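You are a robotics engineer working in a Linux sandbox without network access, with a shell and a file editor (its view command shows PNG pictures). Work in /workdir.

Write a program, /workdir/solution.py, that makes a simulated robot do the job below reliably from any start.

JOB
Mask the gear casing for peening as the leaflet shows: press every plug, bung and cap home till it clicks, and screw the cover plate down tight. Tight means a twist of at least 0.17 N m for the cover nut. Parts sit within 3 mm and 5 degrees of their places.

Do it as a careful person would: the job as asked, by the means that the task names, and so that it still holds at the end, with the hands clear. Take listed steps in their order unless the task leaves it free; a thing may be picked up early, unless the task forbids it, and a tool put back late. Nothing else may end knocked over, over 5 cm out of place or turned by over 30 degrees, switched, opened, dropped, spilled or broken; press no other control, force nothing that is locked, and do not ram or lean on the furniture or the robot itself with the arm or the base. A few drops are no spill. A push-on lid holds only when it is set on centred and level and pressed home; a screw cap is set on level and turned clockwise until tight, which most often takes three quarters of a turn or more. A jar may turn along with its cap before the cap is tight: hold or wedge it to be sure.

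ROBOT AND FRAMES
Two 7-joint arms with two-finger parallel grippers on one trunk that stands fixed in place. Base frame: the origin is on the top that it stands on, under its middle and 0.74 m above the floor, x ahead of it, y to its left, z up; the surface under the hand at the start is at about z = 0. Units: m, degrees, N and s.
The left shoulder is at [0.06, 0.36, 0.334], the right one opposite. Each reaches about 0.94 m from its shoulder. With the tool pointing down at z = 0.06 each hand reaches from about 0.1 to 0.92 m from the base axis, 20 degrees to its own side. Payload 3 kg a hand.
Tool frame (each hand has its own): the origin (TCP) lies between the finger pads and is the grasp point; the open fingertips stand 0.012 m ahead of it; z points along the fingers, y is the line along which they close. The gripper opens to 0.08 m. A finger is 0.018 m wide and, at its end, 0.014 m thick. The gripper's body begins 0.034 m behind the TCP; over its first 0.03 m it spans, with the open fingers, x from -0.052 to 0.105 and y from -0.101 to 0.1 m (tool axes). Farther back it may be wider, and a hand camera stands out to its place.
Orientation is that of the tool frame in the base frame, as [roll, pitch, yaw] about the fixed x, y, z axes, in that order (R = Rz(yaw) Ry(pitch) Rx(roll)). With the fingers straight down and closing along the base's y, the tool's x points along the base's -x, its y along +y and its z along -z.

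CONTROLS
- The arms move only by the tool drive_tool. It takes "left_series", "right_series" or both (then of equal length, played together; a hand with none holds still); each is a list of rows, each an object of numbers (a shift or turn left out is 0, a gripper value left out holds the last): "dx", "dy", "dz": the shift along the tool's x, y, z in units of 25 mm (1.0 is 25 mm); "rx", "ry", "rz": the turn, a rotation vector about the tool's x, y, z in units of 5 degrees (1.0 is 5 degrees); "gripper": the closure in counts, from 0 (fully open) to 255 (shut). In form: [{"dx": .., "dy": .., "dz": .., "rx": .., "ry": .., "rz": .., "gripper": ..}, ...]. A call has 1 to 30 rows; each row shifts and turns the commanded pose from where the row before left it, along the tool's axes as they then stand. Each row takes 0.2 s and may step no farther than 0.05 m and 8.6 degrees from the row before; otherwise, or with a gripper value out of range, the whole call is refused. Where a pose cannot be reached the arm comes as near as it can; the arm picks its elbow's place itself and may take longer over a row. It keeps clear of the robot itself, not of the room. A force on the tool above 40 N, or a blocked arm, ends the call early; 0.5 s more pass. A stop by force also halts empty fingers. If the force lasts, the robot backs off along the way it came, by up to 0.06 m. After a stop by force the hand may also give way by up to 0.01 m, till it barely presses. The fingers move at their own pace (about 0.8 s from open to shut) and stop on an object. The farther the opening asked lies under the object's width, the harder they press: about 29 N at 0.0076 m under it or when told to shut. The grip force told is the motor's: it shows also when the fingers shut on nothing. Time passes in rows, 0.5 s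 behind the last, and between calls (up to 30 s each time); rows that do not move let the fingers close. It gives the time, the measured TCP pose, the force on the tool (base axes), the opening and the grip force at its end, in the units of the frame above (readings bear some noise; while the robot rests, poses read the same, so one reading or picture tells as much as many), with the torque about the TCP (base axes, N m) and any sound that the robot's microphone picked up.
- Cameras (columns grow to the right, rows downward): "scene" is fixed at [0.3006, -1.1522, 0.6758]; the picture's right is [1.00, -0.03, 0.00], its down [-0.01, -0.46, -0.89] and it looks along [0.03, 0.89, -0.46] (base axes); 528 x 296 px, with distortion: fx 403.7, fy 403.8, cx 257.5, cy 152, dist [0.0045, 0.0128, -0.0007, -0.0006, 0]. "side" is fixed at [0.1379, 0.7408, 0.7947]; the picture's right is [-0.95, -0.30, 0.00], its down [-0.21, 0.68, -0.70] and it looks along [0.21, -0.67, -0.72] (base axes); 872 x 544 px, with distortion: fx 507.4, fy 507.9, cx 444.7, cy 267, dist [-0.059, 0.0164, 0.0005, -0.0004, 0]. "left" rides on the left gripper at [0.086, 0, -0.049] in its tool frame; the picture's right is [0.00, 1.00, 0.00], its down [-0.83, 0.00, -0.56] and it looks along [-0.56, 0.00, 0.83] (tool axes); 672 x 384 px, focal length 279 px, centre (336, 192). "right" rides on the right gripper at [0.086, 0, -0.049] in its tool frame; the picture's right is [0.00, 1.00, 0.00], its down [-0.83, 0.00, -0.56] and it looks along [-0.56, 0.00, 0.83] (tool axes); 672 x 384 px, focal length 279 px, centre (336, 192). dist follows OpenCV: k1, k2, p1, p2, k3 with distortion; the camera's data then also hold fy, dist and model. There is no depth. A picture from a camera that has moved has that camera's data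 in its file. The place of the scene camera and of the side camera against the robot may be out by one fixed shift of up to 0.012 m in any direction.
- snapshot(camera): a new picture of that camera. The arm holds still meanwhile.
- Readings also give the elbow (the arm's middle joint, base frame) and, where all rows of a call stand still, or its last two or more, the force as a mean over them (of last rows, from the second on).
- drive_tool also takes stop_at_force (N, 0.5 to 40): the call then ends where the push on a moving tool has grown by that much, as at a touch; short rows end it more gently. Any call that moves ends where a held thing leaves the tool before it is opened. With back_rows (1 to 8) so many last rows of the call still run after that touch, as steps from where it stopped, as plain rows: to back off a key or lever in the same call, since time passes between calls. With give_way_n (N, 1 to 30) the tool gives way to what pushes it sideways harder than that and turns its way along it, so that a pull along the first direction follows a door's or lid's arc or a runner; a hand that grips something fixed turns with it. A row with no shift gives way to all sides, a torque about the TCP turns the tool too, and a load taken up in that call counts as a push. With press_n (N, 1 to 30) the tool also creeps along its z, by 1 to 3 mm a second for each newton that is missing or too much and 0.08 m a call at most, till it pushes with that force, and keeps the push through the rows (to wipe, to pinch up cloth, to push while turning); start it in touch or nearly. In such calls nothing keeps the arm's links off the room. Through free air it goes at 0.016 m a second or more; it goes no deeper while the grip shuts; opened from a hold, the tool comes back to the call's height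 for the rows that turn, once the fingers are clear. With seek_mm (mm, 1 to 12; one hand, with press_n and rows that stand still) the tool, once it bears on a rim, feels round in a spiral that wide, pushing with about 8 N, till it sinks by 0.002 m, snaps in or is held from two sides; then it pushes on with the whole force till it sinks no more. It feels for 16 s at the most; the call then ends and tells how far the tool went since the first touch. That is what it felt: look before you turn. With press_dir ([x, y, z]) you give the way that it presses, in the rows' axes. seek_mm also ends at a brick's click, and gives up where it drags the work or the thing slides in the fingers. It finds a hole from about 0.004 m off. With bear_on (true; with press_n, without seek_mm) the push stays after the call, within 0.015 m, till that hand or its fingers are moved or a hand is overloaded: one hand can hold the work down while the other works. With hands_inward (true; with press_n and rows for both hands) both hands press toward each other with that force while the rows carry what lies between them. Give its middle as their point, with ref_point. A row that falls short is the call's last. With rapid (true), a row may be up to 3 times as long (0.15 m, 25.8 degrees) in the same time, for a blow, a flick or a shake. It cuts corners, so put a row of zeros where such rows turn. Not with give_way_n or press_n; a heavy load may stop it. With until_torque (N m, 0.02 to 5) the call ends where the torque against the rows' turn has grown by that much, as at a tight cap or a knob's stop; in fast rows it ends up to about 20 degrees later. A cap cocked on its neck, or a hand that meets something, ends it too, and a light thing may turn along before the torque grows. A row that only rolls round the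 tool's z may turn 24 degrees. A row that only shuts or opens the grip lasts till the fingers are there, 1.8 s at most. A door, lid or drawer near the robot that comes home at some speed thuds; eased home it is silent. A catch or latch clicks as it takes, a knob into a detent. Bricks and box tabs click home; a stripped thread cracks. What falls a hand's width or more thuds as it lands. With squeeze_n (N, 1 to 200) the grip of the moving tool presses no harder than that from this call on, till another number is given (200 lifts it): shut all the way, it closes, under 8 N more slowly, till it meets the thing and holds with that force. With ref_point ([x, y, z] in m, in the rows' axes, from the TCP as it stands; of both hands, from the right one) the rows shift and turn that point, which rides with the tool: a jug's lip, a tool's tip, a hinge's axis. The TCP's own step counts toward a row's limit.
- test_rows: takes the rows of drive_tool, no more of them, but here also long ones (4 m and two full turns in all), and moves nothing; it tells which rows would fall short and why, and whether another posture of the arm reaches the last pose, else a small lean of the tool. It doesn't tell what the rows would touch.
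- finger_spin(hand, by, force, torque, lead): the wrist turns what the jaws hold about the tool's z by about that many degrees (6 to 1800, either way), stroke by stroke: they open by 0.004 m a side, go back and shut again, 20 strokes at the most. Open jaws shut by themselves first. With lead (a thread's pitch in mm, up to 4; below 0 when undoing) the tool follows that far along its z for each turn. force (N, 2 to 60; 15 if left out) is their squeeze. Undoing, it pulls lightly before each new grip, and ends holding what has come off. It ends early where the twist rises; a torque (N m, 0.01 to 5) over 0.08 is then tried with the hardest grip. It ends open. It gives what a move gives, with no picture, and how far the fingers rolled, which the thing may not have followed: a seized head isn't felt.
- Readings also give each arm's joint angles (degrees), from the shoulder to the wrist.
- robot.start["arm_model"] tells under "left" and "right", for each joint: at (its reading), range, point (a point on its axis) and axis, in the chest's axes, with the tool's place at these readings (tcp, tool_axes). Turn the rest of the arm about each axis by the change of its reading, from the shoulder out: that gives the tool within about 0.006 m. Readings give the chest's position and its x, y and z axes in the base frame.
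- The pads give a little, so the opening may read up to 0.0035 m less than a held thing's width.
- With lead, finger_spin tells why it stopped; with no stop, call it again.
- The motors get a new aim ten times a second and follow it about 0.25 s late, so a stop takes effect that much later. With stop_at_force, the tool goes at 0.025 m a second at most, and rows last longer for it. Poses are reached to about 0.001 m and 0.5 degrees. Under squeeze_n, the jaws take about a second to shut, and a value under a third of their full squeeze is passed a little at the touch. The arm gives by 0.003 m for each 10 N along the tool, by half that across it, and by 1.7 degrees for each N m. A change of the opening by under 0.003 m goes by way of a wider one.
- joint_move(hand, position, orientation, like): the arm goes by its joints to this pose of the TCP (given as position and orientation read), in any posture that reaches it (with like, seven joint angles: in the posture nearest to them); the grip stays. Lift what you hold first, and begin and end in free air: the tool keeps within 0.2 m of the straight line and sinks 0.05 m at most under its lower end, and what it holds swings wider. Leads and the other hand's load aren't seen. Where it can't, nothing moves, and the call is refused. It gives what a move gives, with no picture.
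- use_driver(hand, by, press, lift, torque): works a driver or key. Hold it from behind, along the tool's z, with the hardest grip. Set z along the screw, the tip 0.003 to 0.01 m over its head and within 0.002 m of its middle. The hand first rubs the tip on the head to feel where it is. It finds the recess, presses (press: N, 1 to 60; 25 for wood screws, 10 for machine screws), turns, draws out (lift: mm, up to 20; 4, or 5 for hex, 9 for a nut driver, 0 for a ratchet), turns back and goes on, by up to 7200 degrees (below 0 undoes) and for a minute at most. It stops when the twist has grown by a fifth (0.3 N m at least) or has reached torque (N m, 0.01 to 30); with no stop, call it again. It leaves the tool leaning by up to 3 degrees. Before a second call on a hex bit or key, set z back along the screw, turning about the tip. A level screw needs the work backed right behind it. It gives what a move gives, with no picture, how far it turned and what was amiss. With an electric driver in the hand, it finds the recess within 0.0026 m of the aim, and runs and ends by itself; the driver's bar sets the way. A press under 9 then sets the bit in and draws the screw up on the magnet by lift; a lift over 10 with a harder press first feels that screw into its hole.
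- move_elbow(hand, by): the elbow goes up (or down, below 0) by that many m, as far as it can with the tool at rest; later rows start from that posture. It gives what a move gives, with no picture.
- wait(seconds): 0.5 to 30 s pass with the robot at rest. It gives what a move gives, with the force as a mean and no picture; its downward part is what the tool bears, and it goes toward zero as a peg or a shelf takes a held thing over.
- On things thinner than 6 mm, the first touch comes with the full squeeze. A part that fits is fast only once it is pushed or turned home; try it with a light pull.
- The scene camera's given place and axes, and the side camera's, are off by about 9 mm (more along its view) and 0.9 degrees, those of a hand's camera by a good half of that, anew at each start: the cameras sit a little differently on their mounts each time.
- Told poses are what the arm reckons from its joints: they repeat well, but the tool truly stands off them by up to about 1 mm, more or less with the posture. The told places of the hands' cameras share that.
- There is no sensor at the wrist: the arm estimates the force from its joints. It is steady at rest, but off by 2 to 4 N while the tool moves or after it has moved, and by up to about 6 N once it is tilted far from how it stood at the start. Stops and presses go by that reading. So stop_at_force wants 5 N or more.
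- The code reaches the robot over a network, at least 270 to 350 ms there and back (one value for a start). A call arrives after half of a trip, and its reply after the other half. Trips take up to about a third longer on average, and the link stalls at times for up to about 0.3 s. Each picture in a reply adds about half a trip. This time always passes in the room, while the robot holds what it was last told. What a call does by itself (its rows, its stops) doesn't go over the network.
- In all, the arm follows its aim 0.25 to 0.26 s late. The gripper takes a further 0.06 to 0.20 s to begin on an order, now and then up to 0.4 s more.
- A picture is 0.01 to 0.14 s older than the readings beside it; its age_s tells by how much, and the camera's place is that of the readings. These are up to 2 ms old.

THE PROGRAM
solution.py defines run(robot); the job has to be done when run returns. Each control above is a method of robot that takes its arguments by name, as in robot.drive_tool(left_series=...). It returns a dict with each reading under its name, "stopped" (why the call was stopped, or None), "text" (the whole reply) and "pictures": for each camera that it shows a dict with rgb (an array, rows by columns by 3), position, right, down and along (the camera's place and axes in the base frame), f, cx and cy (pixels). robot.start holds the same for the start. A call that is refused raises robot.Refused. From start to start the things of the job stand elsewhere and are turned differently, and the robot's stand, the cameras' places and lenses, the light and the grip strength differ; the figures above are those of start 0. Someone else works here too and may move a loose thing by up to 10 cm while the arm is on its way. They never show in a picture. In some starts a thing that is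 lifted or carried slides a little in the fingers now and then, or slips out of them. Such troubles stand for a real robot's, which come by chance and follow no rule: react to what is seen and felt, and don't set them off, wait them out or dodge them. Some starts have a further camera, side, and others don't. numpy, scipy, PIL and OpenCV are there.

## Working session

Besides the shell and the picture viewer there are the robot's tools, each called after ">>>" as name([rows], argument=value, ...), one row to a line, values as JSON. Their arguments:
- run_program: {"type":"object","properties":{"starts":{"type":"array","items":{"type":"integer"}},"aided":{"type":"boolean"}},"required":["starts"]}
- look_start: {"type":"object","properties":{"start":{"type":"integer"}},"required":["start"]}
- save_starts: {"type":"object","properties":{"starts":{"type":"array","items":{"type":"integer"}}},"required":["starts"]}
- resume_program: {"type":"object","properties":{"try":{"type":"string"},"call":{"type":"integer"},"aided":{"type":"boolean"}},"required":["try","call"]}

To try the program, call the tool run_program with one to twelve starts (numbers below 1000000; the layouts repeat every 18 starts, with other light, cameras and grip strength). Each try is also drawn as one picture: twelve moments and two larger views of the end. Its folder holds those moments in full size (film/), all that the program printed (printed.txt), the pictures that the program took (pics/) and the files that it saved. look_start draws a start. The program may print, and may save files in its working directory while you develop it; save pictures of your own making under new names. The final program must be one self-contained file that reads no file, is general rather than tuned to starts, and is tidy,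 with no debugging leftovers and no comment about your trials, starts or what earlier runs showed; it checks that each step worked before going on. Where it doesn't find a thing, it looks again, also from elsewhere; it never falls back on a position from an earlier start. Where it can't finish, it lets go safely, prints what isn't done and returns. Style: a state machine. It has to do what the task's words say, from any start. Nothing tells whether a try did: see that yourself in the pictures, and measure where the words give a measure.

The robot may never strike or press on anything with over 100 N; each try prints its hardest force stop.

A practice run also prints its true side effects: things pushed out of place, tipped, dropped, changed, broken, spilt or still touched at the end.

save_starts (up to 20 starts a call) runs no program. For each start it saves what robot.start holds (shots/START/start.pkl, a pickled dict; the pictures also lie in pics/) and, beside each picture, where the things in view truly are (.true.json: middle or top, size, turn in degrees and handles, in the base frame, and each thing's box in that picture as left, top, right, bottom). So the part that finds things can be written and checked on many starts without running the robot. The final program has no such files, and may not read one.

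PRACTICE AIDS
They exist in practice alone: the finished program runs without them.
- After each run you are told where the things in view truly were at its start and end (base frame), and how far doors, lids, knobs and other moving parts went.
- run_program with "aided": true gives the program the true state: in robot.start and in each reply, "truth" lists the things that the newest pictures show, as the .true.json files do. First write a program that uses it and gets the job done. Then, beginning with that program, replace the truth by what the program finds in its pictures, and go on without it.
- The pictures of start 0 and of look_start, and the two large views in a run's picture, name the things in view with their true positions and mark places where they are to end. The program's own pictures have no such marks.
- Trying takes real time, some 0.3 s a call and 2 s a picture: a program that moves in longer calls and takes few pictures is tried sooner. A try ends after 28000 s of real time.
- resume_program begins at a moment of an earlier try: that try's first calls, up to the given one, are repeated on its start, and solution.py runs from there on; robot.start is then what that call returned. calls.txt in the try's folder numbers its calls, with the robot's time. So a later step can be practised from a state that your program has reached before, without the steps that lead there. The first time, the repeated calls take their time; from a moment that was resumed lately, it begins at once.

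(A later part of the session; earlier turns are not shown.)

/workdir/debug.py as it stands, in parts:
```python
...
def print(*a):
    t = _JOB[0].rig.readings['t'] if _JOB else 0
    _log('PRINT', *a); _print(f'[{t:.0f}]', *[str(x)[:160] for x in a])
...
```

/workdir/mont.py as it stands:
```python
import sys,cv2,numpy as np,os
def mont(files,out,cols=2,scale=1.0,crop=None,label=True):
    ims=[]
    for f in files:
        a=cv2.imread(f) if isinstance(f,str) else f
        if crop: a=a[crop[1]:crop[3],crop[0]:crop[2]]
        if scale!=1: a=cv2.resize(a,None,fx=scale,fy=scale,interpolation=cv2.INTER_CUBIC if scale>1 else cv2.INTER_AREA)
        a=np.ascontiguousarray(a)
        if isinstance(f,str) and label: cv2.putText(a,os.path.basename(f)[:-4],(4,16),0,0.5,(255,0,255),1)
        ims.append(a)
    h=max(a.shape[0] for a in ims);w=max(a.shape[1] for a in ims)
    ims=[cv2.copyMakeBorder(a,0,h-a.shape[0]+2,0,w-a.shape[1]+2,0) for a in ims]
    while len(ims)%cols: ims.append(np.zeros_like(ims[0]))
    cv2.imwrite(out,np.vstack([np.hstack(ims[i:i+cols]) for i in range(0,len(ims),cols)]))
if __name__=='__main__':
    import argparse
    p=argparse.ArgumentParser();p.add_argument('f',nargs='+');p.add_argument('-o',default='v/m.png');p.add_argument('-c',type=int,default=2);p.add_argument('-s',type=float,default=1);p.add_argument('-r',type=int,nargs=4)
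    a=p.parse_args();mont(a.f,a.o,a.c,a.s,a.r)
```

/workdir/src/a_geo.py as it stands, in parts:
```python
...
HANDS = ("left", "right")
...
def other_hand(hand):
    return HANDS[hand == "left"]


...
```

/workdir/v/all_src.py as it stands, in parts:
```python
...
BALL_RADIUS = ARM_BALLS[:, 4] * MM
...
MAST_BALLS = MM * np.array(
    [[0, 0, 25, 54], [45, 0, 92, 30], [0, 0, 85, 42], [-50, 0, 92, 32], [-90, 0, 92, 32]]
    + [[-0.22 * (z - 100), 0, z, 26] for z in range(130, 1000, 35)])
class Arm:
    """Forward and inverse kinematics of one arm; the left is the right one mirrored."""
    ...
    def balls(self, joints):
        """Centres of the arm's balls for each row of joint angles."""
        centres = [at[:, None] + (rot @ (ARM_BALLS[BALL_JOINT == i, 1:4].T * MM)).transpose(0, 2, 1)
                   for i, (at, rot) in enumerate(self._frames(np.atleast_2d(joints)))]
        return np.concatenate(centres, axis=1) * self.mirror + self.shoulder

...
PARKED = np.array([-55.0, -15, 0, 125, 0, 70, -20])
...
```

>>> run_program(starts=[0])

```text
start 0: the program ran to its end; ended at 1138 s after 513 calls; force stops 0; side effects: none; picture: runs/015_start0/film.png
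truly, at the start (base frame, m): cover plate middle [0.292, -0.215, 0.009], turned 0.0 degrees; small plug middle [0.268, 0.404, 0.017], turned -66.0 degrees; small plug middle [0.515, 0.31, 0.017], turned -19.0 degrees; small plug middle [0.24, 0.361, 0.017], turned -151.0 degrees; small plug middle [0.441, 0.446, 0.017], turned -55.0 degrees; small plug middle [0.232, 0.203, 0.027], turned -162.0 degrees; small plug middle [0.201, 0.272, 0.017], turned -108.0 degrees; wide plug middle [0.388, 0.484, 0.017], turned 171.0 degrees; wide plug middle [0.394, 0.455, 0.013], turned 74.0 degrees; large bung middle [0.191, 0.071, 0.017], turned -43.0 degrees; small bung middle [0.502, -0.188, 0.017], turned -125.0 degrees; stud cap middle [0.179, -0.321, 0.011], turned -56.0 degrees; stud cap middle [0.337, -0.414, 0.011], turned -68.0 degrees; stud cap middle [0.477, -0.073, 0.011], turned 33.0 degrees; stud cap middle [0.247, -0.417, 0.011], turned -49.0 degrees; cover nut middle [0.161, -0.149, 0.008], turned -14.0 degrees
truly, at the end (base frame, m): cover plate middle [0.34, -0.024, 0.067], turned 90.0 degrees; small plug middle [0.266, 0.09, 0.069], turned -141.0 degrees; small plug middle [0.267, -0.058, 0.069], turned -109.0 degrees; small plug middle [0.413, -0.058, 0.069], turned -121.0 degrees; small plug middle [0.268, 0.196, 0.069], turned -111.0 degrees; small plug middle [0.414, 0.09, 0.069], turned -162.0 degrees; small plug middle [0.412, 0.196, 0.069], turned -123.0 degrees; wide plug middle [0.317, 0.196, 0.069], turned 141.0 degrees; wide plug middle [0.363, 0.196, 0.069], turned -152.0 degrees; large bung middle [0.34, 0.136, 0.069], turned -84.0 degrees; small bung middle [0.34, 0.056, 0.069], turned -124.0 degrees; stud cap middle [0.179, -0.321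, 0.011], turned -56.0 degrees; stud cap middle [0.337, -0.414, 0.011], turned -68.0 degrees; stud cap middle [0.41, 0.143, 0.067], turned 32.0 degrees; stud cap middle [0.247, -0.417, 0.011], turned -49.0 degrees; cover nut middle [0.374, -0.024, 0.079], turned 141.0 degrees
[105] The cover plate has left the fingers.
[182] The cover plate has left the fingers.
[331] The cover nut didn't stay on its seat.
[849] approach: it found no way there; nothing moved
[856] approach: it found no way there; nothing moved
[862] approach: the hand fell short
[870] approach: the hand fell short
[878] approach: the hand fell short
[886] approach: the hand fell short
[893] approach: the hand fell short
[901] approach: the hand fell short
[908] approach: the hand fell short
[916] approach: the hand fell short
[923] approach: the hand fell short
[931] approach: the hand fell short
[938] approach: the hand fell short
[946] approach: the hand fell short
[954] approach: the hand fell short
[1138] Not done: stud cap, stud cap, stud cap.
```

```bash
cd /workdir && wc runs/015_start0/log.txt && grep -n -v "^  [0-9]* " runs/015_start0/log.txt | cut -c1-170 | sed -n 20,140p
```

```text
  877 13289 65871 runs/015_start0/log.txt
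129:PRINT The cover plate has left the fingers.
131:SEARCH 
153:  casing [339.9  68.4   0. ] -0.03
171:CHOOSE 
172:  plan left cover plate [ 291.5 -218.6    9.5] t1 -> [339.8 -24.1  67. ] cost 5.2 0.8 0.7 th0 o0.0 z13.6 w14 cpu 0.3
173:APPROACH cover plate
178:  plan left cover plate [ 291.4 -219.3    8.6] t1 -> [339.8 -24.1  67. ] cost 3.2 0.5 0.6 th0 o0.0 z15.1 w14 cpu 0.2
179:GRIP cover plate
183:  held [-0.8  0.  10.5] lean -0.1 0.0  
184:CARRY cover plate
189:  held [-1.5  0.2 11.4] lean 0.2 -0.0 shift [ 0.8 -0.1  0. ]
190:SET cover plate
192:RELEASE cover plate
196:CHOOSE 
197:EXAMINE cover nut
202:  casing [339.9  68.4   0. ] -0.03
204:CHOOSE 
205:EXAMINE cover nut
210:  casing [339.9  68.4   0. ] -0.03
212:CHOOSE 
213:  plan left cover nut [ 160.5 -149.3   11.4] t64 -> [305.3 -24.1  79.4] cost 5.2 1.5 0.6 th56 o1.5 z15.4 w18 cpu 0.8
214:APPROACH cover nut
218:  plan left cover nut [ 160.8 -149.3   10.6] t63 -> [305.3 -24.1  79.4] cost 4.9 1.0 0.9 th56 o1.5 z15.4 w18 cpu 0.4
219:GRIP cover nut
223:  held [-5.  0.  6.] lean 56.2 -0.0  
224:CARRY cover nut
230:  held [-5. -0.  8.] lean 56.5 -0.0 shift [-0.3  0.3  0. ]
231:SET cover nut
235:RELEASE cover nut
239:PRINT The cover nut didn't stay on its seat.
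240:SEARCH 
262:  casing [339.9  68.4   0. ] -0.03
279:CHOOSE 
280:EXAMINE cover nut
286:  casing [339.9  68.4   0. ] -0.03
288:CHOOSE 
289:  plan left cover nut [309.8 -31.3  84.2] t69 -> [374.3 -24.2  79.4] cost 2.5 1.0 0.2 th0 o0.0 z15.4 w18 cpu 0.3
290:APPROACH cover nut
295:  plan left cover nut [309.6 -31.1  84.7] t68 -> [374.3 -24.2  79.4] cost 2.4 0.7 0.4 th0 o0.0 z15.4 w18 cpu 0.4
296:GRIP cover nut
300:  held [ 0.3 -0.   7.6] lean 0.2 -0.0  
301:CARRY cover nut
307:  held [0.2 0.1 7.6] lean 0.0 0.1 shift [ 0.5 -0.3  0. ]
308:SET cover nut
312:RELEASE cover nut
316:CHOOSE 
317:  plan left cover nut [ 454.9 -244.6   11.6] t0 -> [305.3 -24.1  79.4] cost 3.4 0.7 0.5 th0 o0.0 z13.9 w18 cpu 0.7
318:APPROACH cover nut
322:  plan left cover nut [ 454.9 -244.8   11.5] t1 -> [305.3 -24.1  79.4] cost 2.4 0.6 0.6 th0 o0.0 z13.9 w18 cpu 0.2
323:GRIP cover nut
327:  held [-0.1  0.   6.6] lean -0.2 0.0  
328:CARRY cover nut
333:  held [-0.3  0.1  6.5] lean -1.8 0.0 shift [ 0.  -0.4  0. ]
334:SET cover nut
336:RELEASE cover nut
340:CHOOSE 
341:TIGHTEN cover nut
386:CHOOSE 
387:TIGHTEN cover nut
435:CHOOSE 
436:  plan left small bung [ 502.  -189.2   16.2] t1 -> [339.9  55.4  68.5] cost 2.2 0.5 0.8 th0 o0.0 z27.2 w18 cpu 0.4
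437:APPROACH small bung
441:  plan left small bung [ 502.1 -189.1   16.5] t1 -> [339.9  55.4  68.5] cost 2.2 0.4 0.9 th0 o0.0 z27.2 w18 cpu 0.3
442:GRIP small bung
446:  held [-0.   0.  10.8] lean -0.2 -0.0  
447:CARRY small bung
452:  held [ 0.1  0.2 11.2] lean -1.2 -0.1 shift [0.3 0.1 0. ]
453:SET small bung
455:RELEASE small bung
459:CHOOSE 
460:  plan right large bung [190.4  70.2  16.7] t1 -> [339.9 135.4  68.5] cost 2.9 1.6 0.4 th0 o0.0 z27.2 w18 cpu 0.5
461:APPROACH large bung
466:  plan right large bung [190.3  70.5  16.2] t0 -> [339.9 135.4  68.5] cost 2.4 1.3 0.2 th0 o0.0 z27.2 w18 cpu 0.2
467:GRIP large bung
471:  held [-0.3  0.  10.8] lean 0.1 0.0  
472:CARRY large bung
477:  held [-0.1 -0.1 11.5] lean 0.5 -0.0 shift [0.2 0.6 0. ]
478:SET large bung
480:RELEASE large bung
484:CHOOSE 
485:EXAMINE wide plug
491:  casing [339.9  68.4   0. ] -0.03
495:CHOOSE 
496:  plan left wide plug [394.5 454.2  12.3] t75 -> [362.9 195.3  68.5] cost 7.0 2.9 0.7 th63 o6.0 z28.7 w8 cpu 1.0
497:APPROACH wide plug
501:  plan left wide plug [394.7 454.2  12. ] t74 -> [362.9 195.3  68.5] cost 7.0 2.9 0.7 th63 o6.0 z28.7 w8 cpu 0.7
502:GRIP wide plug
506:  held [-7.8 -0.  11.4] lean 63.1 0.0  
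507:CARRY wide plug
512:  held [-7.9  0.  11.4] lean 61.1 0.0 shift [-0.4  0.1  0. ]
513:SET wide plug
515:RELEASE wide plug
519:CHOOSE 
520:EXAMINE wide plug
525:  casing [339.9  68.4   0. ] -0.03
528:CHOOSE 
529:  plan left wide plug [388.6 483.   15.7] t7 -> [316.9 195.4  68.5] cost 2.9 0.7 0.6 th28 o0.0 z30.2 w14 cpu 1.8
530:APPROACH wide plug
534:  plan left wide plug [388.6 482.8  15.6] t8 -> [316.9 195.4  68.5] cost 3.1 0.7 0.6 th28 o0.0 z30.2 w14 cpu 0.6
535:GRIP wide plug
539:  held [ 6.7  0.  12.4] lean -27.9 -0.0  
540:CARRY wide plug
545:  held [ 5.7  0.1 12.6] lean -30.2 -0.3 shift [0. 0. 0.]
546:SET wide plug
548:RELEASE wide plug
552:CHOOSE 
553:  plan right stud cap [477.  -73.6  10.7] t1 -> [410.2 141.7  67. ] cost 3.1 0.4 1.2 th14 o0.0 z16.6 w18 cpu 2.8
554:APPROACH stud cap
559:  plan right stud cap [476.9 -73.4  10.6] t1 -> [410.2 141.7  67. ] cost 2.8 0.3 1.0 th14 o0.0 z16.6 w18 cpu 0.3
560:GRIP stud cap
564:  held [-1.3  0.   5.5] lean 13.8 -0.0  
565:CARRY stud cap
571:  held [-1.2 -0.1  5.8] lean 13.5 0.0 shift [0.1 0.3 0. ]
572:SET stud cap
574:RELEASE stud cap
578:CHOOSE 
579:  plan left stud cap [ 178.3 -321.6   11.3] t0 -> [410.1  31.9  67. ] cost 5.7 2.6 1.3 th28 o0.0 z18.1 w10 cpu 2.9
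580:APPROACH stud cap
589:PRINT approach: it found no way there; nothing moved
590:RECOVER stud cap
591:CHOOSE 
```

View /workdir/runs/015_start0/film.png

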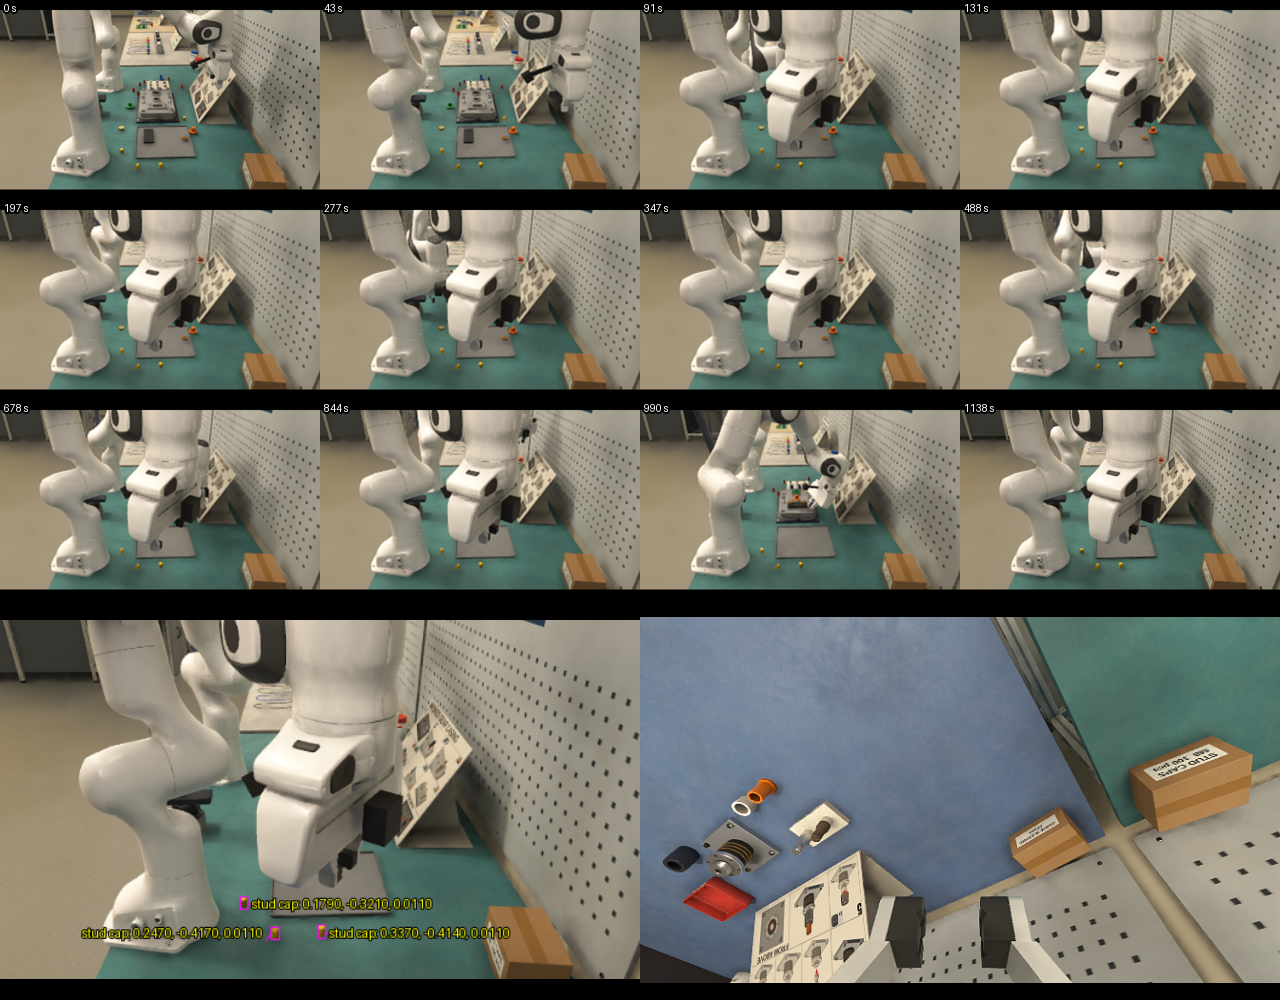

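```bash
cd /workdir && L=runs/015_start0/log.txt; sed -n '50,80p;113,130p;171,239p' $L | cut -c1-230
```

```text
    wide plug [388.2 483.1  15.7] t3 n4 
    wide plug [394.5 454.3  11.7] t74 n4 
    cover nut [ 160.7 -150.1    7.7] t1 n4 
    cover plate [ 291.9 -215.5    8.9] t1 n16 
CHOOSE 
  plan left cover plate [ 291.9 -215.5    8.9] t1 -> [339.8 -24.1  67. ] cost 3.2 0.8 0.5 th0 o1.5 z13.6 w14 cpu 0.3
APPROACH cover plate
  48 t90.6 joint l [ 292.  -216.   150.3] q [ 66  26   2 111  -2  44 -20] d2 F [ 2.5 -0.6  0.6] g79.9/0 e [ 0.2 -0.4  0.3] 
  49 t92.2 drive4 l [ 292.  -213.9   67.2] q [ 66  35   2 111  -3  35 -19]  F [ 2.3 -1.4  2.9] g60.0/0 e [ 0.2  0.2 -0.3] 
  50 snapshot left
  plan left cover plate [ 292.  -215.6    9. ] t1 -> [339.8 -24.1  67. ] cost 2.9 0.5 0.6 th0 o0.0 z13.6 w14 cpu 0.2
GRIP cover plate
  51 t96.7 drive15 l [ 291.8 -216.2   17.8] q [ 66  42   2 108  -4  31 -19]  F [ 0.8 -1.4  0.9] g60.0/0 e [-0.1 -0.4  0.2] {'stop_at_force': 10}
  52 t98.6 drive1 l [ 291.9 -216.2   18. ] q [ 66  41   2 108  -4  31 -19]  F [ 0.6 -1.3  1.1] g45.4/29 e [-0.  -0.4  0.4] 
  53 t100.7 drive6 l [ 292.  -215.9  148.6] q [ 66  26   2 111  -3  44 -20]  F [ 0.6  0.8 -0.3] g0.0/22 e [ 0.1 -0.1 -1.4]  STOP 6 (left): the held thing left the tool
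  held [0.5 0.  8.8] lean -0.2 0.0  
CARRY cover plate
  54 t103.4 joint l [340.  -23.9 149.8] q [ 56   6  -2 142   0  31  54] d3 F [ 0.2 -1.5 -0.1] g0.0/23 e [ 0.2  0.2 -0.2] 
  55 t104.8 drive3 l [339.9 -23.8 110.6] q [ 56  12  -2 142   1  26  53]  F [-0.4  0.1  1.2] g0.0/23 e [0.1 0.3 0. ] 
  56 snapshot left
PRINT The cover plate has left the fingers.
  57 t107.3 drive4 l [339.5 -23.6 150.1] q [ 56   6  -2 142   0  32  54]  F [ 1.   0.2 -0.7] g54.0/0 e [-0.3  0.5  0.1] 
SEARCH 
  58 t109.9 joint l [345.   60.4 200.2] q [ 50  -2  -2 139  -5  60  -9] d12 F [ 1.5 -1.4  1.7] g54.0/0 e [0.1 0.7 0.2] 
  60 snapshot left
  61 t114.7 joint l [344.9  76.7 200. ] q [ 35 -13   6 156  32  38  76] d1 F [ 1.1 -0.8  2.9] g54.0/0 e [ 0.  -0.3  0. ] 
  63 snapshot left
  64 t119.8 joint l [380. 560. 300.] q [-26  -8   2 131 -13  88 -20] d3 F [ 2.5 -2.2 -0.4] g54.0/0 e [-0.  0.  0.] 
  66 snapshot left
  67 t123.2 joint l [400.3 499.7 299.8] q [-22 -26   1 149  -2  63 -20] d1 F [ 1.5 -0.9  0.2] g54.0/0 e [ 0.3 -0.3 -0.2] 
  69 snapshot left
  plan left cover plate [ 294.4 -215.7    9.1] t0 -> [339.8 -24.1  67. ] cost 4.2 0.8 0.7 th0 o0.0 z13.6 w14 cpu 0.3
APPROACH cover plate
  89 t162.8 joint r [ 332.3 -749.5  400.2] q [-53 -15  -2 125   0  70 -20] d2 F [-0.6  1.7 -0.3] g79.9/0 e [-0.2 -0.3  0.5] 
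  90 t167.3 joint l [ 294.4 -215.8  149.8] q [ 65  26   3 111  -2  44 -18] d1 F [0.8 0.  0.4] g54.0/0 e [-0.  -0.1 -0.2] 
  91 t169.0 drive4 l [ 294.5 -215.6   67.9] q [ 65  35   3 110  -3  35 -18]  F [ 1.  -0.7  1.3] g60.0/0 e [0.1 0.1 0.2] 
  92 snapshot left
  plan left cover plate [ 294.2 -216.     8.6] t0 -> [339.8 -24.1  67. ] cost 2.9 0.5 0.6 th0 o0.0 z13.6 w14 cpu 0.2
GRIP cover plate
  93 t173.4 drive15 l [ 294.  -215.7   17.9] q [ 65  42   3 108  -4  31 -17]  F [0.3 0.  0.5] g60.0/0 e [-0.2  0.3  0.7] {'stop_at_force': 10}
  94 t175.3 drive1 l [ 294.  -215.8   18. ] q [ 65  42   3 108  -4  31 -17]  F [-0.2  0.1  0.7] g45.4/29 e [-0.2  0.2  0.8] 
  95 t177.8 drive6 l [ 294.6 -215.5  150.8] q [ 65  26   3 111  -2  43 -18]  F [ 0.2 -1.1  1. ] g0.0/20 e [0.4 0.5 0.8]  STOP 6 (left): the held thing left the tool
  held [-0.4  0.   9.3] lean 0.1 -0.0  
CARRY cover plate
  96 t180.6 joint l [339.3 -23.5 149.9] q [ 54   6   0 142   0  32  54] d0 F [ 0.2 -2.4 -0.1] g0.0/20 e [-0.5  0.6 -0.1] 
  97 t182.0 drive3 l [339.7 -24.  110.6] q [ 53  12   0 142   0  26  54]  F [1.5 0.9 2.2] g0.0/20 e [-0.1  0.1  0. ] 
  98 snapshot left
PRINT The cover plate has left the fingers.
  99 t184.7 drive4 l [339.2 -23.9 149.8] q [ 53   6   1 142   0  32  54]  F [ 1.1 -1.2  0.3] g54.5/0 e [-0.6  0.2 -0.2] 
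CHOOSE 
  plan left cover plate [ 291.5 -218.6    9.5] t1 -> [339.8 -24.1  67. ] cost 5.2 0.8 0.7 th0 o0.0 z13.6 w14 cpu 0.3
APPROACH cover plate
  131 t243.0 joint r [ 331.8 -749.3  400.2] q [-52 -15  -3 125  -1  70 -20] d3 F [0.8 1.1 0.3] g79.9/0 e [-0.7 -0.1  0.5] 
  132 t248.1 joint l [ 292.2 -218.6  150.8] q [ 62  26   7 110  -4  44 -14] d2 F [2.1 0.3 1.8] g54.5/0 e [0.6 0.1 0.8] 
  133 t249.7 drive4 l [ 291.4 -218.3   68. ] q [ 62  36   6 110  -6  36 -13]  F [ 0.3 -1.2  0.6] g59.5/0 e [-0.2  0.4 -0.1] 
  134 snapshot left
  plan left cover plate [ 291.4 -219.3    8.6] t1 -> [339.8 -24.1  67. ] cost 3.2 0.5 0.6 th0 o0.0 z15.1 w14 cpu 0.2
GRIP cover plate
  135 t254.2 drive15 l [ 291.4 -218.6   19.1] q [ 62  42   6 108  -7  31 -13]  F [1.5 0.  2.1] g59.5/0 e [-0.1  0.8  0.4] {'stop_at_force': 10}
  136 t256.1 drive1 l [ 291.4 -218.6   19.2] q [ 62  42   6 108  -7  31 -13]  F [ 1.6 -0.2  1.7] g45.4/28 e [-0.1  0.8  0.5] 
  137 t258.1 drive6 l [ 291.6 -219.1  150.3] q [ 62  26   7 110  -4  44 -14]  F [ 2.1 -0.7 -0.9] g45.4/29 e [0.1 0.3 0.3] 
  held [-0.8  0.  10.5] lean -0.1 0.0  
CARRY cover plate
  138 t260.7 joint l [340.  -24.1 149.9] q [ 54   6   0 142   0  32  54] d1 F [ 1.8 -0.3 -0.2] g45.4/29 e [ 0.2  0.  -0.1] 
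  139 t262.1 drive3 l [340.5 -24.5 112.7] q [ 54  12   0 142   0  26  54]  F [ 1.8 -0.3  0.1] g45.4/28 e [ 0.7 -0.4  0.6] 
  140 snapshot left
    in_hand True
  held [-1.5  0.2 11.4] lean 0.2 -0.0 shift [ 0.8 -0.1  0. ]
SET cover plate
  141 t267.2 drive19 l [339.6 -24.7  77.5] q [ 54  17   0 142   0  22  54]  F [ 0.9 -0.6  2.2] g45.4/29 e [ 0.5 -0.2  0.5] {'stop_at_force': 7}
RELEASE cover plate
  142 t269.2 drive5 l [339.  -24.2 149.6] q [ 53   6   1 142   0  32  54]  F [1.2 0.8 1.3] g54.5/0 e [-0.1  0.3 -0.4] 
  143 snapshot left
    shows_at ('cover plate', np.True_)
CHOOSE 
EXAMINE cover nut
  144 t271.8 joint l [ 139.5 -145.3  150.2] q [ 79  11   2 135   0  34  81] d2 F [ 3.1 -0.2  0.7] g54.5/0 e [-0.7 -0.   0.2] 
  146 snapshot left
  147 t276.9 joint l [ 163.6 -122.   150.6] q [ 71   8   6 139  -2  33 -10] d6 F [1.5 0.6 1.1] g54.5/0 e [0.5 0.4 0.6] 
  149 snapshot left
  casing [339.9  68.4   0. ] -0.03
    cover nut [ 159.7 -149.1   12.5] t66 n2 
CHOOSE 
EXAMINE cover nut
  150 t282.3 joint l [ 182.5 -148.8  150.4] q [  67   12   10  133   -4   35 -101] d4 F [-1.1  0.6  1.1] g54.5/0 e [0.3 0.3 0.4] 
  152 snapshot left
  153 t287.3 joint l [ 159.9 -126.2  149.7] q [ 79   9  -1 138   0  33 -12] d1 F [ 3.2  0.2 -1.7] g54.5/0 e [ 0.2  0.4 -0.3] 
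  155 snapshot left
  casing [339.9  68.4   0. ] -0.03
    cover nut [ 160.5 -149.3   11.4] t64 n4 
CHOOSE 
  plan left cover nut [ 160.5 -149.3   11.4] t64 -> [305.3 -24.1  79.4] cost 5.2 1.5 0.6 th56 o1.5 z15.4 w18 cpu 0.8
APPROACH cover nut
  156 t295.5 joint l [ 158.6 -152.   150.4] q [  28   23   53  128  -35   48 -201] d0 F [ 0.7 -0.3  1.5] g54.5/0 e [0.4 0.4 0.4] 
  157 t297.1 drive4 l [ 156.1 -154.6   66.3] q [  36   34   43  126  -47   43 -192]  F [2.1 0.8 2.2] g42.5/0 e [-0.5 -0.1 -0. ] 
  158 snapshot left
  plan left cover nut [ 160.8 -149.3   10.6] t63 -> [305.3 -24.1  79.4] cost 4.9 1.0 0.9 th56 o1.5 z15.4 w18 cpu 0.4
GRIP cover nut
  159 t301.8 drive15 l [ 157.6 -154.    16. ] q [  39   41   38  124  -55   38 -188]  F [ 1.9 -1.3  3.5] g42.5/0 e [0.8 0.3 0.4] {'stop_at_force': 10}
  160 t303.2 drive1 l [ 157.6 -154.    16. ] q [  39   41   38  124  -55   38 -188]  F [ 2.3 -1.1  3.7] g24.0/30 e [0.8 0.3 0.4] 
  161 t305.2 drive6 l [ 157.  -153.3  149.9] q [  25   24   55  129  -36   46 -201]  F [ 3.5 -1.6 -0.4] g24.0/29 e [ 0.2  1.  -0.1] 
  held [-5.  0.  6.] lean 56.2 -0.0  
CARRY cover nut
  162 t308.4 joint l [249.4 -98.1 128.5] q [  44   24   29  119  -26   66 -115] d1 F [ 1.8  1.9 -0.5] g24.0/29 e [ 0.1  0.9 -0.2] 
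  163 t311.9 joint l [305.6 -25.6 150. ] q [ 68  34  -6 102  -8 100 -11] d2 F [ 0.9 -0.7 -2.8] g24.0/29 e [-0.1 -0.   0. ] 
  164 t313.3 drive3 l [305.8 -25.3 112.4] q [ 68  38  -6 102  -8  96 -11]  F [ 1.6 -1.8 -1. ] g24.0/29 e [0.1 0.3 0. ] 
  165 snapshot left
    in_hand True
  held [-5. -0.  8.] lean 56.5 -0.0 shift [-0.3  0.3  0. ]
SET cover nut
  166 t316.1 drive12 l [306.4 -27.3 103.3] q [ 68  39  -6 100  -8  96 -10]  F [ 1.1 -0.4 -0.5] g24.0/29 e [ 0.3  0.4 10.5] {'stop_at_force': 7} STOP 7 (left): the force on the tool changed by as much as was asked; the commanded po
  167 t317.3 drive2 l [306.4 -27.1 106.4] q [ 68  39  -6 100  -8  96 -11]  F [ 1.1 -1.3 -2.4] g24.0/29 e [0.  0.2 0.1] 
  168 t328.6 drive10 l [310.4 -36.2  92.3] q [ 67  42  -5  97  -8  96 -10]  F [ 0.  -1.6 -0.5] g23.8/29 e [  4.   -8.9 -14. ] {'press_n': 6, 'seek_mm': 3} the left went: [0.004, -0.0092, -0.0111] STOP 10 (left): it sank and bears 
RELEASE cover nut
  169 t330.6 drive4 l [310.3 -36.  149.8] q [ 67  36  -5  98  -9 102 -11]  F [ 2.6 -1.8 -3. ] g32.6/0 e [-0.1  0.2 -0.2] 
  170 snapshot left
    shows_at ('cover nut', np.False_)
PRINT The cover nut didn't stay on its seat.
```

```bash
cd /workdir && L=runs/015_start0/log.txt; sed -n '341,362p;374,386p;420,435p;453,456p;478,481p;513,516p;546,549p;572,612p' $L | cut -c1-250
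```

```text
TIGHTEN cover nut
  237 t462.0 joint l [305.7 -24.2 149.9] q [ 62   3  -5 146   1  31  87] d1 F [2.1 1.  1.2] g32.9/0 e [ 0.4 -0.1 -0.1] 
  238 t463.4 drive3 l [305.7 -24.  119.1] q [ 62   8  -5 146   2  26  86]  F [0.  0.7 2.8] g34.8/0 e [ 0.4  0.1 -0.2] 
  239 snapshot left
  240 t466.3 drive8 l [305.5 -23.8  94.8] q [ 62  12  -4 146   3  22  86]  F [0.8 1.1 1.2] g34.8/0 e [-0.1 -0.   0.5] {'stop_at_force': 10}
  241 t467.7 drive1 l [306.  -24.7  95. ] q [ 62  12  -4 146   3  22  85]  F [ 0.4 -1.3  2.9] g24.2/28 e [ 0.4 -0.9  0.7] 
  242 t470.9 drive12 l [306.  -24.5  94.4] q [  14   16   40  145  -26   25 -164]  F [-0.1 -4.1  5. ] g24.2/29 e [ 0.4 -0.7  0.8] {'until_torque': 0.2}
  243 t476.0 drive15 l [306.9 -24.1  93.5] q [ 59  12  -1 146   1  22  87]  F [ 3.6  1.3 -0.6] g24.2/29 e [ 1.3 -0.3 -0.1] 
    stroke (270, False, 0.18)
  244 t479.2 drive12 l [305.5 -23.6  92.7] q [  13   17   40  145  -27   25 -163]  F [-1.8  1.2  6.9] g24.2/29 e [-0.1  0.2 -0.1] {'until_torque': 0.2}
  245 t484.6 drive15 l [306.3 -24.4  91.9] q [ 59  12  -1 146   0  22  87]  F [ 2.  -1.6  2.1] g24.2/29 e [ 0.7 -0.6 -0.9] 
    stroke (270, False, 0.04)
  246 t487.8 drive12 l [305.8 -24.2  91.2] q [  12   17   41  144  -28   25 -163]  F [-0.9 -0.9  5.9] g24.2/30 e [ 0.2 -0.4 -0.9] {'until_torque': 0.2}
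  247 t492.6 drive15 l [306.3 -24.3  90.9] q [ 62  13  -4 146   2  21  86]  F [ 2.  -3.9  0.7] g24.5/29 e [ 0.7 -0.5 -1.2] 
    stroke (270, False, -0.1)
  248 t496.9 drive12 l [305.6 -24.   90.2] q [  15   17   38  144  -27   24 -149]  F [ 1.6 -0.7  1.3] g24.5/29 e [-0.  -0.2 -1.1] {'until_torque': 0.2} STOP 12 (left): the torque grew by the amount asked
  249 t502.0 drive16 l [306.2 -24.2  91.5] q [ 58  13  -1 146   1  22  87]  F [ 2.7 -0.8  1.3] g23.8/29 e [ 0.6 -0.4  0.2] 
    stroke (255, True, 0.02)
  250 t506.0 drive16 l [306.3 -24.5  91.4] q [ 50  13   6 146  -4  22  45]  F [ 5.1 -4.9  2. ] g23.8/29 e [ 0.7 -0.7  0.2] {'until_torque': 0.24}
  251 t509.3 drive6 l [305.8 -24.5  92.3] q [ 58  12   0 146   0  22  87]  F [ 2.1 -3.   1.2] g24.2/29 e [ 0.2 -0.7  1. ] 
    stroke (45, False, 0.06)
  252 t513.1 drive12 l [306.1 -24.5  91.3] q [   8   19   44  144  -32   26 -160]  F [-0.6 -2.5  3.5] g24.2/29 e [ 0.5 -0.7  0.7] {'until_torque': 0.2}
  260 t544.3 drive12 l [306.2 -24.3  86.7] q [ 55  13   2 146  -1  21  78]  F [ 0.6 -2.   1.5] g24.0/30 e [ 0.6 -0.5 -0.8] {'until_torque': 0.2} STOP 2 (left): the torque grew by the amount asked
  261 t546.5 drive5 l [306.  -24.5  87.7] q [ 57  13   0 146   0  21  87]  F [ 2.8 -4.2  0.5] g24.0/29 e [ 0.4 -0.7 -0.3] 
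    stroke (10, True, 0.0)
  262 t548.4 drive16 l [306.4 -24.3  87.7] q [ 56  13   2 146  -1  21  80]  F [ 1.  -1.3  1.1] g23.8/29 e [ 0.8 -0.5 -0.2] {'until_torque': 0.24} STOP 4 (left): the torque grew by the amount asked
  263 t550.8 drive5 l [305.6 -24.7  88.5] q [ 57  13   0 146   0  21  88]  F [ 0.3 -4.1  2.5] g24.0/30 e [-0.  -0.9  0.3] 
    stroke (8, True, -0.06)
  264 t552.9 drive16 l [306.  -24.5  88.6] q [ 55  13   2 146  -1  21  80]  F [ 1.5 -3.   1.9] g23.8/28 e [ 0.4 -0.7  0.5] {'until_torque': 0.24} STOP 5 (left): the torque grew by the amount asked
  265 t555.1 drive5 l [306.  -24.6  88.2] q [ 57  13   1 146   0  21  87]  F [1.1 0.1 5.5] g24.0/29 e [ 0.4 -0.8  0. ] 
    stroke (8, True, -0.03)
  266 t557.3 drive5 l [305.5 -23.6 150.1] q [ 56   3   1 146   0  30  87]  F [ 2.1  0.3 -0.5] g32.2/0 e [-0.1  0.2  0.1] 
  267 snapshot left
    shows_at ('cover nut', np.True_)
CHOOSE 
  291 t646.9 drive12 l [373.5 -23.6  88.6] q [  -5   29   51  135  -44   33 -159]  F [-2.4  1.8  5.7] g23.8/29 e [-1.3  0.4  0.3] {'until_torque': 0.2}
  292 t652.0 drive15 l [375.1 -24.1  87.3] q [ 46  18   4 138  -3  24  83]  F [0.9 0.3 0.8] g23.8/29 e [ 0.3 -0.1 -1. ] 
    stroke (270, False, -0.07)
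  293 t653.5 drive12 l [374.6 -24.8  87. ] q [ 36  18  13 138 -10  25  36]  F [1.6 0.4 0.9] g23.8/29 e [-0.2 -0.8 -0.6] {'until_torque': 0.2} STOP 4 (left): the torque grew by the amount asked
  294 t656.3 drive7 l [375.2 -24.2  87.7] q [ 46  18   4 138  -2  24  83]  F [-0.3  1.9  2.7] g24.0/29 e [ 0.4 -0.2 -0.3] 
    stroke (52, True, 0.13)
  295 t657.5 drive16 l [375.1 -24.3  87.7] q [ 46  18   4 138  -3  24  82]  F [ 0.7 -1.7  1.3] g24.0/29 e [ 0.3 -0.3 -0.2] {'until_torque': 0.24} STOP 2 (left): the torque grew by the amount asked
  296 t659.7 drive5 l [375.1 -24.1  88.8] q [ 46  18   4 138  -3  25  82]  F [ 1.7 -1.2  0. ] g24.0/28 e [ 0.3 -0.1  0.6] 
    stroke (1, True, 0.15)
  297 t660.9 drive16 l [375.1 -24.1  88.8] q [ 46  18   4 138  -3  25  82]  F [0.5 0.4 2.5] g24.0/29 e [ 0.3 -0.1  0.7] {'until_torque': 0.24} STOP 2 (left): the torque grew by the amount asked
  298 t663.3 drive5 l [375.2 -24.1  88.7] q [ 46  18   4 138  -2  25  82]  F [ 2.  -0.8  1.5] g24.0/29 e [ 0.4 -0.1  0.5] 
    stroke (1, True, 0.22)
  299 t665.3 drive5 l [374.4 -23.7 149.6] q [ 45   9   5 138  -1  33  81]  F [ 0.  -1.1 -0.2] g31.9/0 e [-0.4  0.3 -0.4] 
  300 snapshot left
    shows_at ('cover nut', np.True_)
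CHOOSE 
SET small bung
  310 t687.1 drive16 l [339.9  55.1  79.6] q [ 54  10  -6 154   1  16  47]  F [-2.8  3.9 15. ] g18.0/29 e [-0.1 -0.2  5.9] {'stop_at_force': 22} heard: snap
RELEASE small bung
  311 t689.7 drive5 l [340.5  55.7 150.2] q [ 53  -3  -6 154  -3  28  50]  F [2.5 1.2 0.2] g25.9/0 e [0.5 0.4 0.2] 
SET large bung
  323 t717.7 drive16 r [339.8 136.1  79.5] q [ 63  27  -2 123   1  30 -75]  F [-4.6 -4.5 13.7] g17.8/30 e [-0.3  0.3  5.4] {'stop_at_force': 22} heard: snap
RELEASE large bung
  324 t720.2 drive5 r [340.8 135.7 150. ] q [ 62  19  -2 123   0  38 -74]  F [0.2 1.4 1.5] g26.6/0 e [ 0.7 -0.1  0. ] 
SET wide plug
  342 t759.8 drive16 l [366.8 198.9  80.7] q [ -1  23   8 140  44  72  16]  F [-0.8 -3.   3.6] g14.9/28 e [-0.1 -0.9  5.7] {'stop_at_force': 22} heard: snap STOP 16 (left): the force on the tool changed by as much as was asked; the commanded pose now
RELEASE wide plug
  343 t761.8 drive5 l [367.2 198.8 150.1] q [ -2  11   8 142  43  79  21]  F [ 0.4 -3.   1. ] g24.0/0 e [ 0.4 -0.1  0.1] 
SET wide plug
  360 t798.6 drive16 l [318.  195.5  81.5] q [  17    7   10  154   16   48 -167]  F [-1.  -0.1  3.1] g15.1/28 e [-0.4  0.1  5.2] {'stop_at_force': 22} heard: snap STOP 16 (left): the force on the tool changed by as much as was asked; the commanded p
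RELEASE wide plug
  361 t800.6 drive5 l [317.7 195.7 149.9] q [  16   -6   10  154   16   60 -165]  F [ 0.1 -0.8 -0.3] g24.0/0 e [-0.3  0.2 -0.1] 
SET stud cap
  374 t830.9 drive21 r [410.2 143.   72.7] q [ 43  37  11 106   6  46  48]  F [-6.2 -2.2 14.9] g14.2/30 e [-0.2  0.8  5.7] {'stop_at_force': 22} heard: snap
RELEASE stud cap
  375 t833.3 drive5 r [411.5 141.8 149.3] q [ 42  29  12 106   6  54  48]  F [ 0.6 -0.6  1.5] g23.0/0 e [ 1.1 -0.4 -0.7] 
  376 snapshot right
    shows_at ('stud cap', np.True_)
CHOOSE 
  plan left stud cap [ 178.3 -321.6   11.3] t0 -> [410.1  31.9  67. ] cost 5.7 2.6 1.3 th28 o0.0 z18.1 w10 cpu 2.9
APPROACH stud cap
  377 t840.7 joint r [ 332.7 -749.8  399.8] q [-53 -15  -2 125   0  70 -20] d2 F [1.1 0.6 1.3] g23.0/0 e [ 0.2 -0.6  0.1] 
  378 t843.6 joint l [613.4 315.9 310.7] q [-16   2  23 119 -12  58 -49] d3 F [ 1.6 -0.2  0.6] g24.0/0 e [ 0.3  1.1 -0.5] 
  379 t845.2 joint l [ 492.  -158.3  320.3] q [ 11  22  43 101 -14  52 -57] d0 F [ 2.8 -0.7  1.5] g24.0/0 e [-1.   0.1 -0. ] 
   REFUSED joint_move left it found no way there; nothing moved
  380 t846.9 joint l [ 352.8 -261.3  224.6] q [ 21  36  47 100 -15  46 -64] d1 F [0.9 0.8 0.7] g24.0/0 e [ 0.4  1.1 -0.3] 
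   REFUSED joint_move left it found no way there; nothing moved
  381 t849.2 joint l [ 269. -297.  184.] q [ 26  43  50 100 -15  42 -67] d1 F [ 1.7 -1.7  0.1] g24.0/0 e [ 0.4  0.8 -0.2] 
   REFUSED joint_move left it found no way there; nothing moved
PRINT approach: it found no way there; nothing moved
RECOVER stud cap
CHOOSE 
  plan left stud cap [ 178.3 -321.6   11.3] t0 -> [269.5  32.   67. ] cost 5.5 2.5 1.3 th28 o0.0 z18.1 w10 cpu 3.1
APPROACH stud cap
   REFUSED joint_move left it found no way there; nothing moved
  382 t854.1 joint l [ 224.6 -310.4  165.8] q [ 28  47  51 100 -15  41 -69] d1 F [ 0.8 -0.8  0.2] g24.0/0 e [ 0.6  0.4 -0.2] 
   REFUSED joint_move left it found no way there; nothing moved
  383 t855.6 joint l [ 202.2 -316.4  157.8] q [ 30  48  51 100 -15  40 -69] d1 F [ 0.8 -1.5  0.4] g24.0/0 e [ 0.4 -0.   0.5] 
   REFUSED joint_move left it found no way there; nothing moved
PRINT approach: it found no way there; nothing moved
RECOVER stud cap
CHOOSE 
  plan left stud cap [ 178.3 -321.6   11.3] t0 -> [269.6 141.8  67. ] cost 5.9 2.6 1.5 th28 o0.0 z18.1 w10 cpu 2.9
APPROACH stud cap
  384 t861.1 joint l [ 178.1 -321.4  150.2] q [ 23  62  64  99 -36  45 -58] d2 F [0.9 0.2 0.7] g24.0/0 e [-0.3  0.2  0.2] 
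  385 t862.5 drive4 l [ 177.5 -321.8   91.5] q [ 26  66  59  97 -38  40 -59]  F [0.7 0.1 0.7] g25.2/0 e [-0.9 -0.2 23.1]  left hand out of reach, approached as far as the arm can: row 3 (row 3: the arm would meet the robot's body; short by 0.023 m an
PRINT approach: the hand fell short
RECOVER stud cap
  386 t863.9 drive3 l [ 178.4 -321.4  149.5] q [ 23  62  64  99 -36  44 -58]  F [-0.1 -1.7  0.7] g25.2/0 e [ 0.9  0.4 -0.5] 
CHOOSE 
  plan left stud cap [ 178.3 -321.6   11.3] t0 -> [410.1  31.9  67. ] cost 6.7 2.7 1.2 th28 o0.0 z18.1 w10 cpu 3.5
APPROACH stud cap
  387 t868.8 joint l [ 178.  -321.7  150.2] q [ 26  63  63  92 -30  54 -76] d1 F [-0.5  0.7  0.4] g25.2/0 e [-0.4 -0.1  0.2] 
```

```bash
cd /workdir && grep -n -A8 "^GRIP cover plate" runs/013_start0/log.txt | cut -c1-200 | head -12; grep -n "short by\|REFUSED" runs/015_start0/log.txt | cut -c1-120 | tail -14; cat > t8.py <<'E'
from dev import *
st=pickle.load(open('shots/0/start.pkl','rb'))
arms={h:Arm(h,st['arm_model'][h],np.array(st['chest position'])) for h in HANDS}
def closest(hand,q,other=PARKED):
    a=arms[hand];b=arms[other_hand(hand)]
    B=a.balls(np.array(q,float))[0]
    sets={'foot':a.foot,'mast':MAST_BALLS,'foot2':b.foot,'arm2':np.c_[b.balls(other)[0],BALL_RADIUS]}
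    out=[]
    for n,S in sets.items():
        g=np.linalg.norm(B[:,None]-S[None,:,:3],axis=-1)-BALL_RADIUS[:,None]-S[:,3]
        if n=='foot': g[:8]=1
        i,j=np.unravel_index(g.argmin(),g.shape); out.append(f'{n} {g.min()*1000:.0f} b{i}/{j} {np.round(B[i]*1000)}')
    print(q,*out,sep='\n    ')
if __name__=='__main__':
  for q in ([26,66,59,97,-38,40,-59],[30,48,51,100,-15,40,-69],[23,62,64,99,-36,45,-58],[21,36,47,100,-15,46,-64]): closest('left',q)
E
python3 t8.py
```

```text
62:GRIP cover plate
63-  53 t98.4 drive2 l [ 291.8 -215.4   62.6] q [ 66  36   2 110  -4  34 -19]  F [ 0.7 -0.9  0.7] g56.2 
64-  54 t99.6 drive2 l [ 291.9 -216.3   62.5] q [ 66  36   2 110  -4  35 -19]  F [ 1.2 -1.   0.8] g56.2 
65-  55 t103.0 drive13 l [ 292.1 -215.9   18. ] q [ 66  42   2 108  -5  31 -18]  F [2.3 0.3 1.5] g56.2 {'stop_at_force': 10}
66-  56 t104.9 drive1 l [ 292.1 -215.9   18.1] q [ 66  42   2 108  -5  31 -18]  F [2.  0.1 1.7] g45.4 
67-  57 t107.0 drive6 l [ 291.4 -216.5  149.7] q [ 66  26   2 111  -3  44 -20]  F [ 1.4 -1.3 -1.6] g45.4 
68-  held [-0.1 -0.   9. ] lean 0.1 0.0  
69-CARRY cover plate
70-  58 t109.7 joint l [339.3 -23.8 149.8] q [ 55   6  -1 142   0  32  54] d2 F [ 1.7 -0.8  0.9] g45.4 
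598:   REFUSED joint_move left it found no way there; nothing moved
605:  385 t862.5 drive4 l [ 177.5 -321.8   91.5] q [ 26  66  59  97 -38  40 -59]  F [0.7 0.1 0.7] g25.2/0 e [-0.9 -0.2 2
613:  388 t870.2 drive4 l [ 178.4 -321.6   90.2] q [ 28  67  59  91 -32  50 -77]  F [ 0.4 -0.7  0.8] g25.2/0 e [ 0.   0.
621:  391 t878.0 drive4 l [ 178.2 -322.    91. ] q [ 26  67  59  97 -38  40 -59]  F [ 1.6 -0.8  1.9] g25.2/0 e [-0.2 -0.
629:  394 t885.7 drive4 l [ 178.  -321.2   90.1] q [ 28  67  59  91 -32  50 -77]  F [ 1.2 -2.1  1. ] g25.2/0 e [-0.4  0.
637:  397 t893.3 drive4 l [ 177.6 -322.    90.8] q [ 26  66  59  97 -38  40 -59]  F [0.8 0.5 1.3] g25.2/0 e [-0.8 -0.4 2
645:  400 t900.8 drive4 l [ 178.1 -321.7   90.1] q [ 28  67  59  91 -32  50 -77]  F [ 0.9 -0.1  0.6] g25.2/0 e [-0.3 -0.
653:  403 t908.2 drive4 l [ 178.3 -321.7   91. ] q [ 26  67  59  97 -38  40 -59]  F [ 1.1 -2.1  1.5] g25.2/0 e [-0.1 -0.
661:  406 t915.7 drive4 l [ 178.5 -321.    89.5] q [ 28  67  59  91 -32  50 -77]  F [ 0.7 -1.5  0. ] g25.2/0 e [ 0.1  0.
669:  409 t923.2 drive4 l [ 178.2 -321.8   91.2] q [ 26  66  59  97 -39  40 -59]  F [-2.  -0.9  3.7] g25.2/0 e [-0.2 -0.
677:  412 t930.6 drive4 l [ 177.8 -321.9   89.7] q [ 29  67  59  91 -32  50 -77]  F [ 0.7 -0.3  0. ] g25.2/0 e [-0.6 -0.
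685:  415 t938.1 drive4 l [ 177.6 -321.8   91. ] q [ 26  66  59  97 -38  40 -59]  F [ 0.9 -0.1  0.8] g25.2/0 e [-0.8 -0.
693:  418 t945.8 drive4 l [ 178.3 -321.4   90.1] q [ 28  67  59  91 -32  50 -77]  F [ 1.  -0.4  1.9] g25.2/0 e [-0.1  0.
701:  421 t953.6 drive4 l [ 178.1 -321.6   90.7] q [ 26  67  59  97 -39  41 -59]  F [ 2.  -0.7  0.8] g25.2/0 e [-0.3  0.
[26, 66, 59, 97, -38, 40, -59]
    foot 248 b8/2 [241. 272. 423.]
    mast 211 b18/8 [ 188. -184.  285.]
    foot2 44 b39/1 [ 171. -310.   93.]
    arm2 48 b18/4 [ 188. -184.  285.]
[30, 48, 51, 100, -15, 40, -69]
    foot 281 b8/2 [202. 278. 481.]
    mast 223 b4/10 [ 26. 301. 334.]
    foot2 80 b39/2 [ 197. -305.  162.]
    arm2 36 b18/4 [ 191. -194.  365.]
[23, 62, 64, 99, -36, 45, -58]
    foot 256 b8/2 [239. 284. 437.]
    mast 217 b18/10 [ 187. -180.  340.]
    foot2 48 b39/2 [ 165. -305.  147.]
    arm2 28 b23/4 [ 226. -290.  262.]
[21, 36, 47, 100, -15, 46, -64]
    foot 297 b8/2 [181. 314. 512.]
    mast 221 b4/10 [ 36. 296. 334.]
    foot2 256 b39/2 [ 350. -249.  228.]
    arm2 145 b18/4 [ 290. -153.  429.]
```

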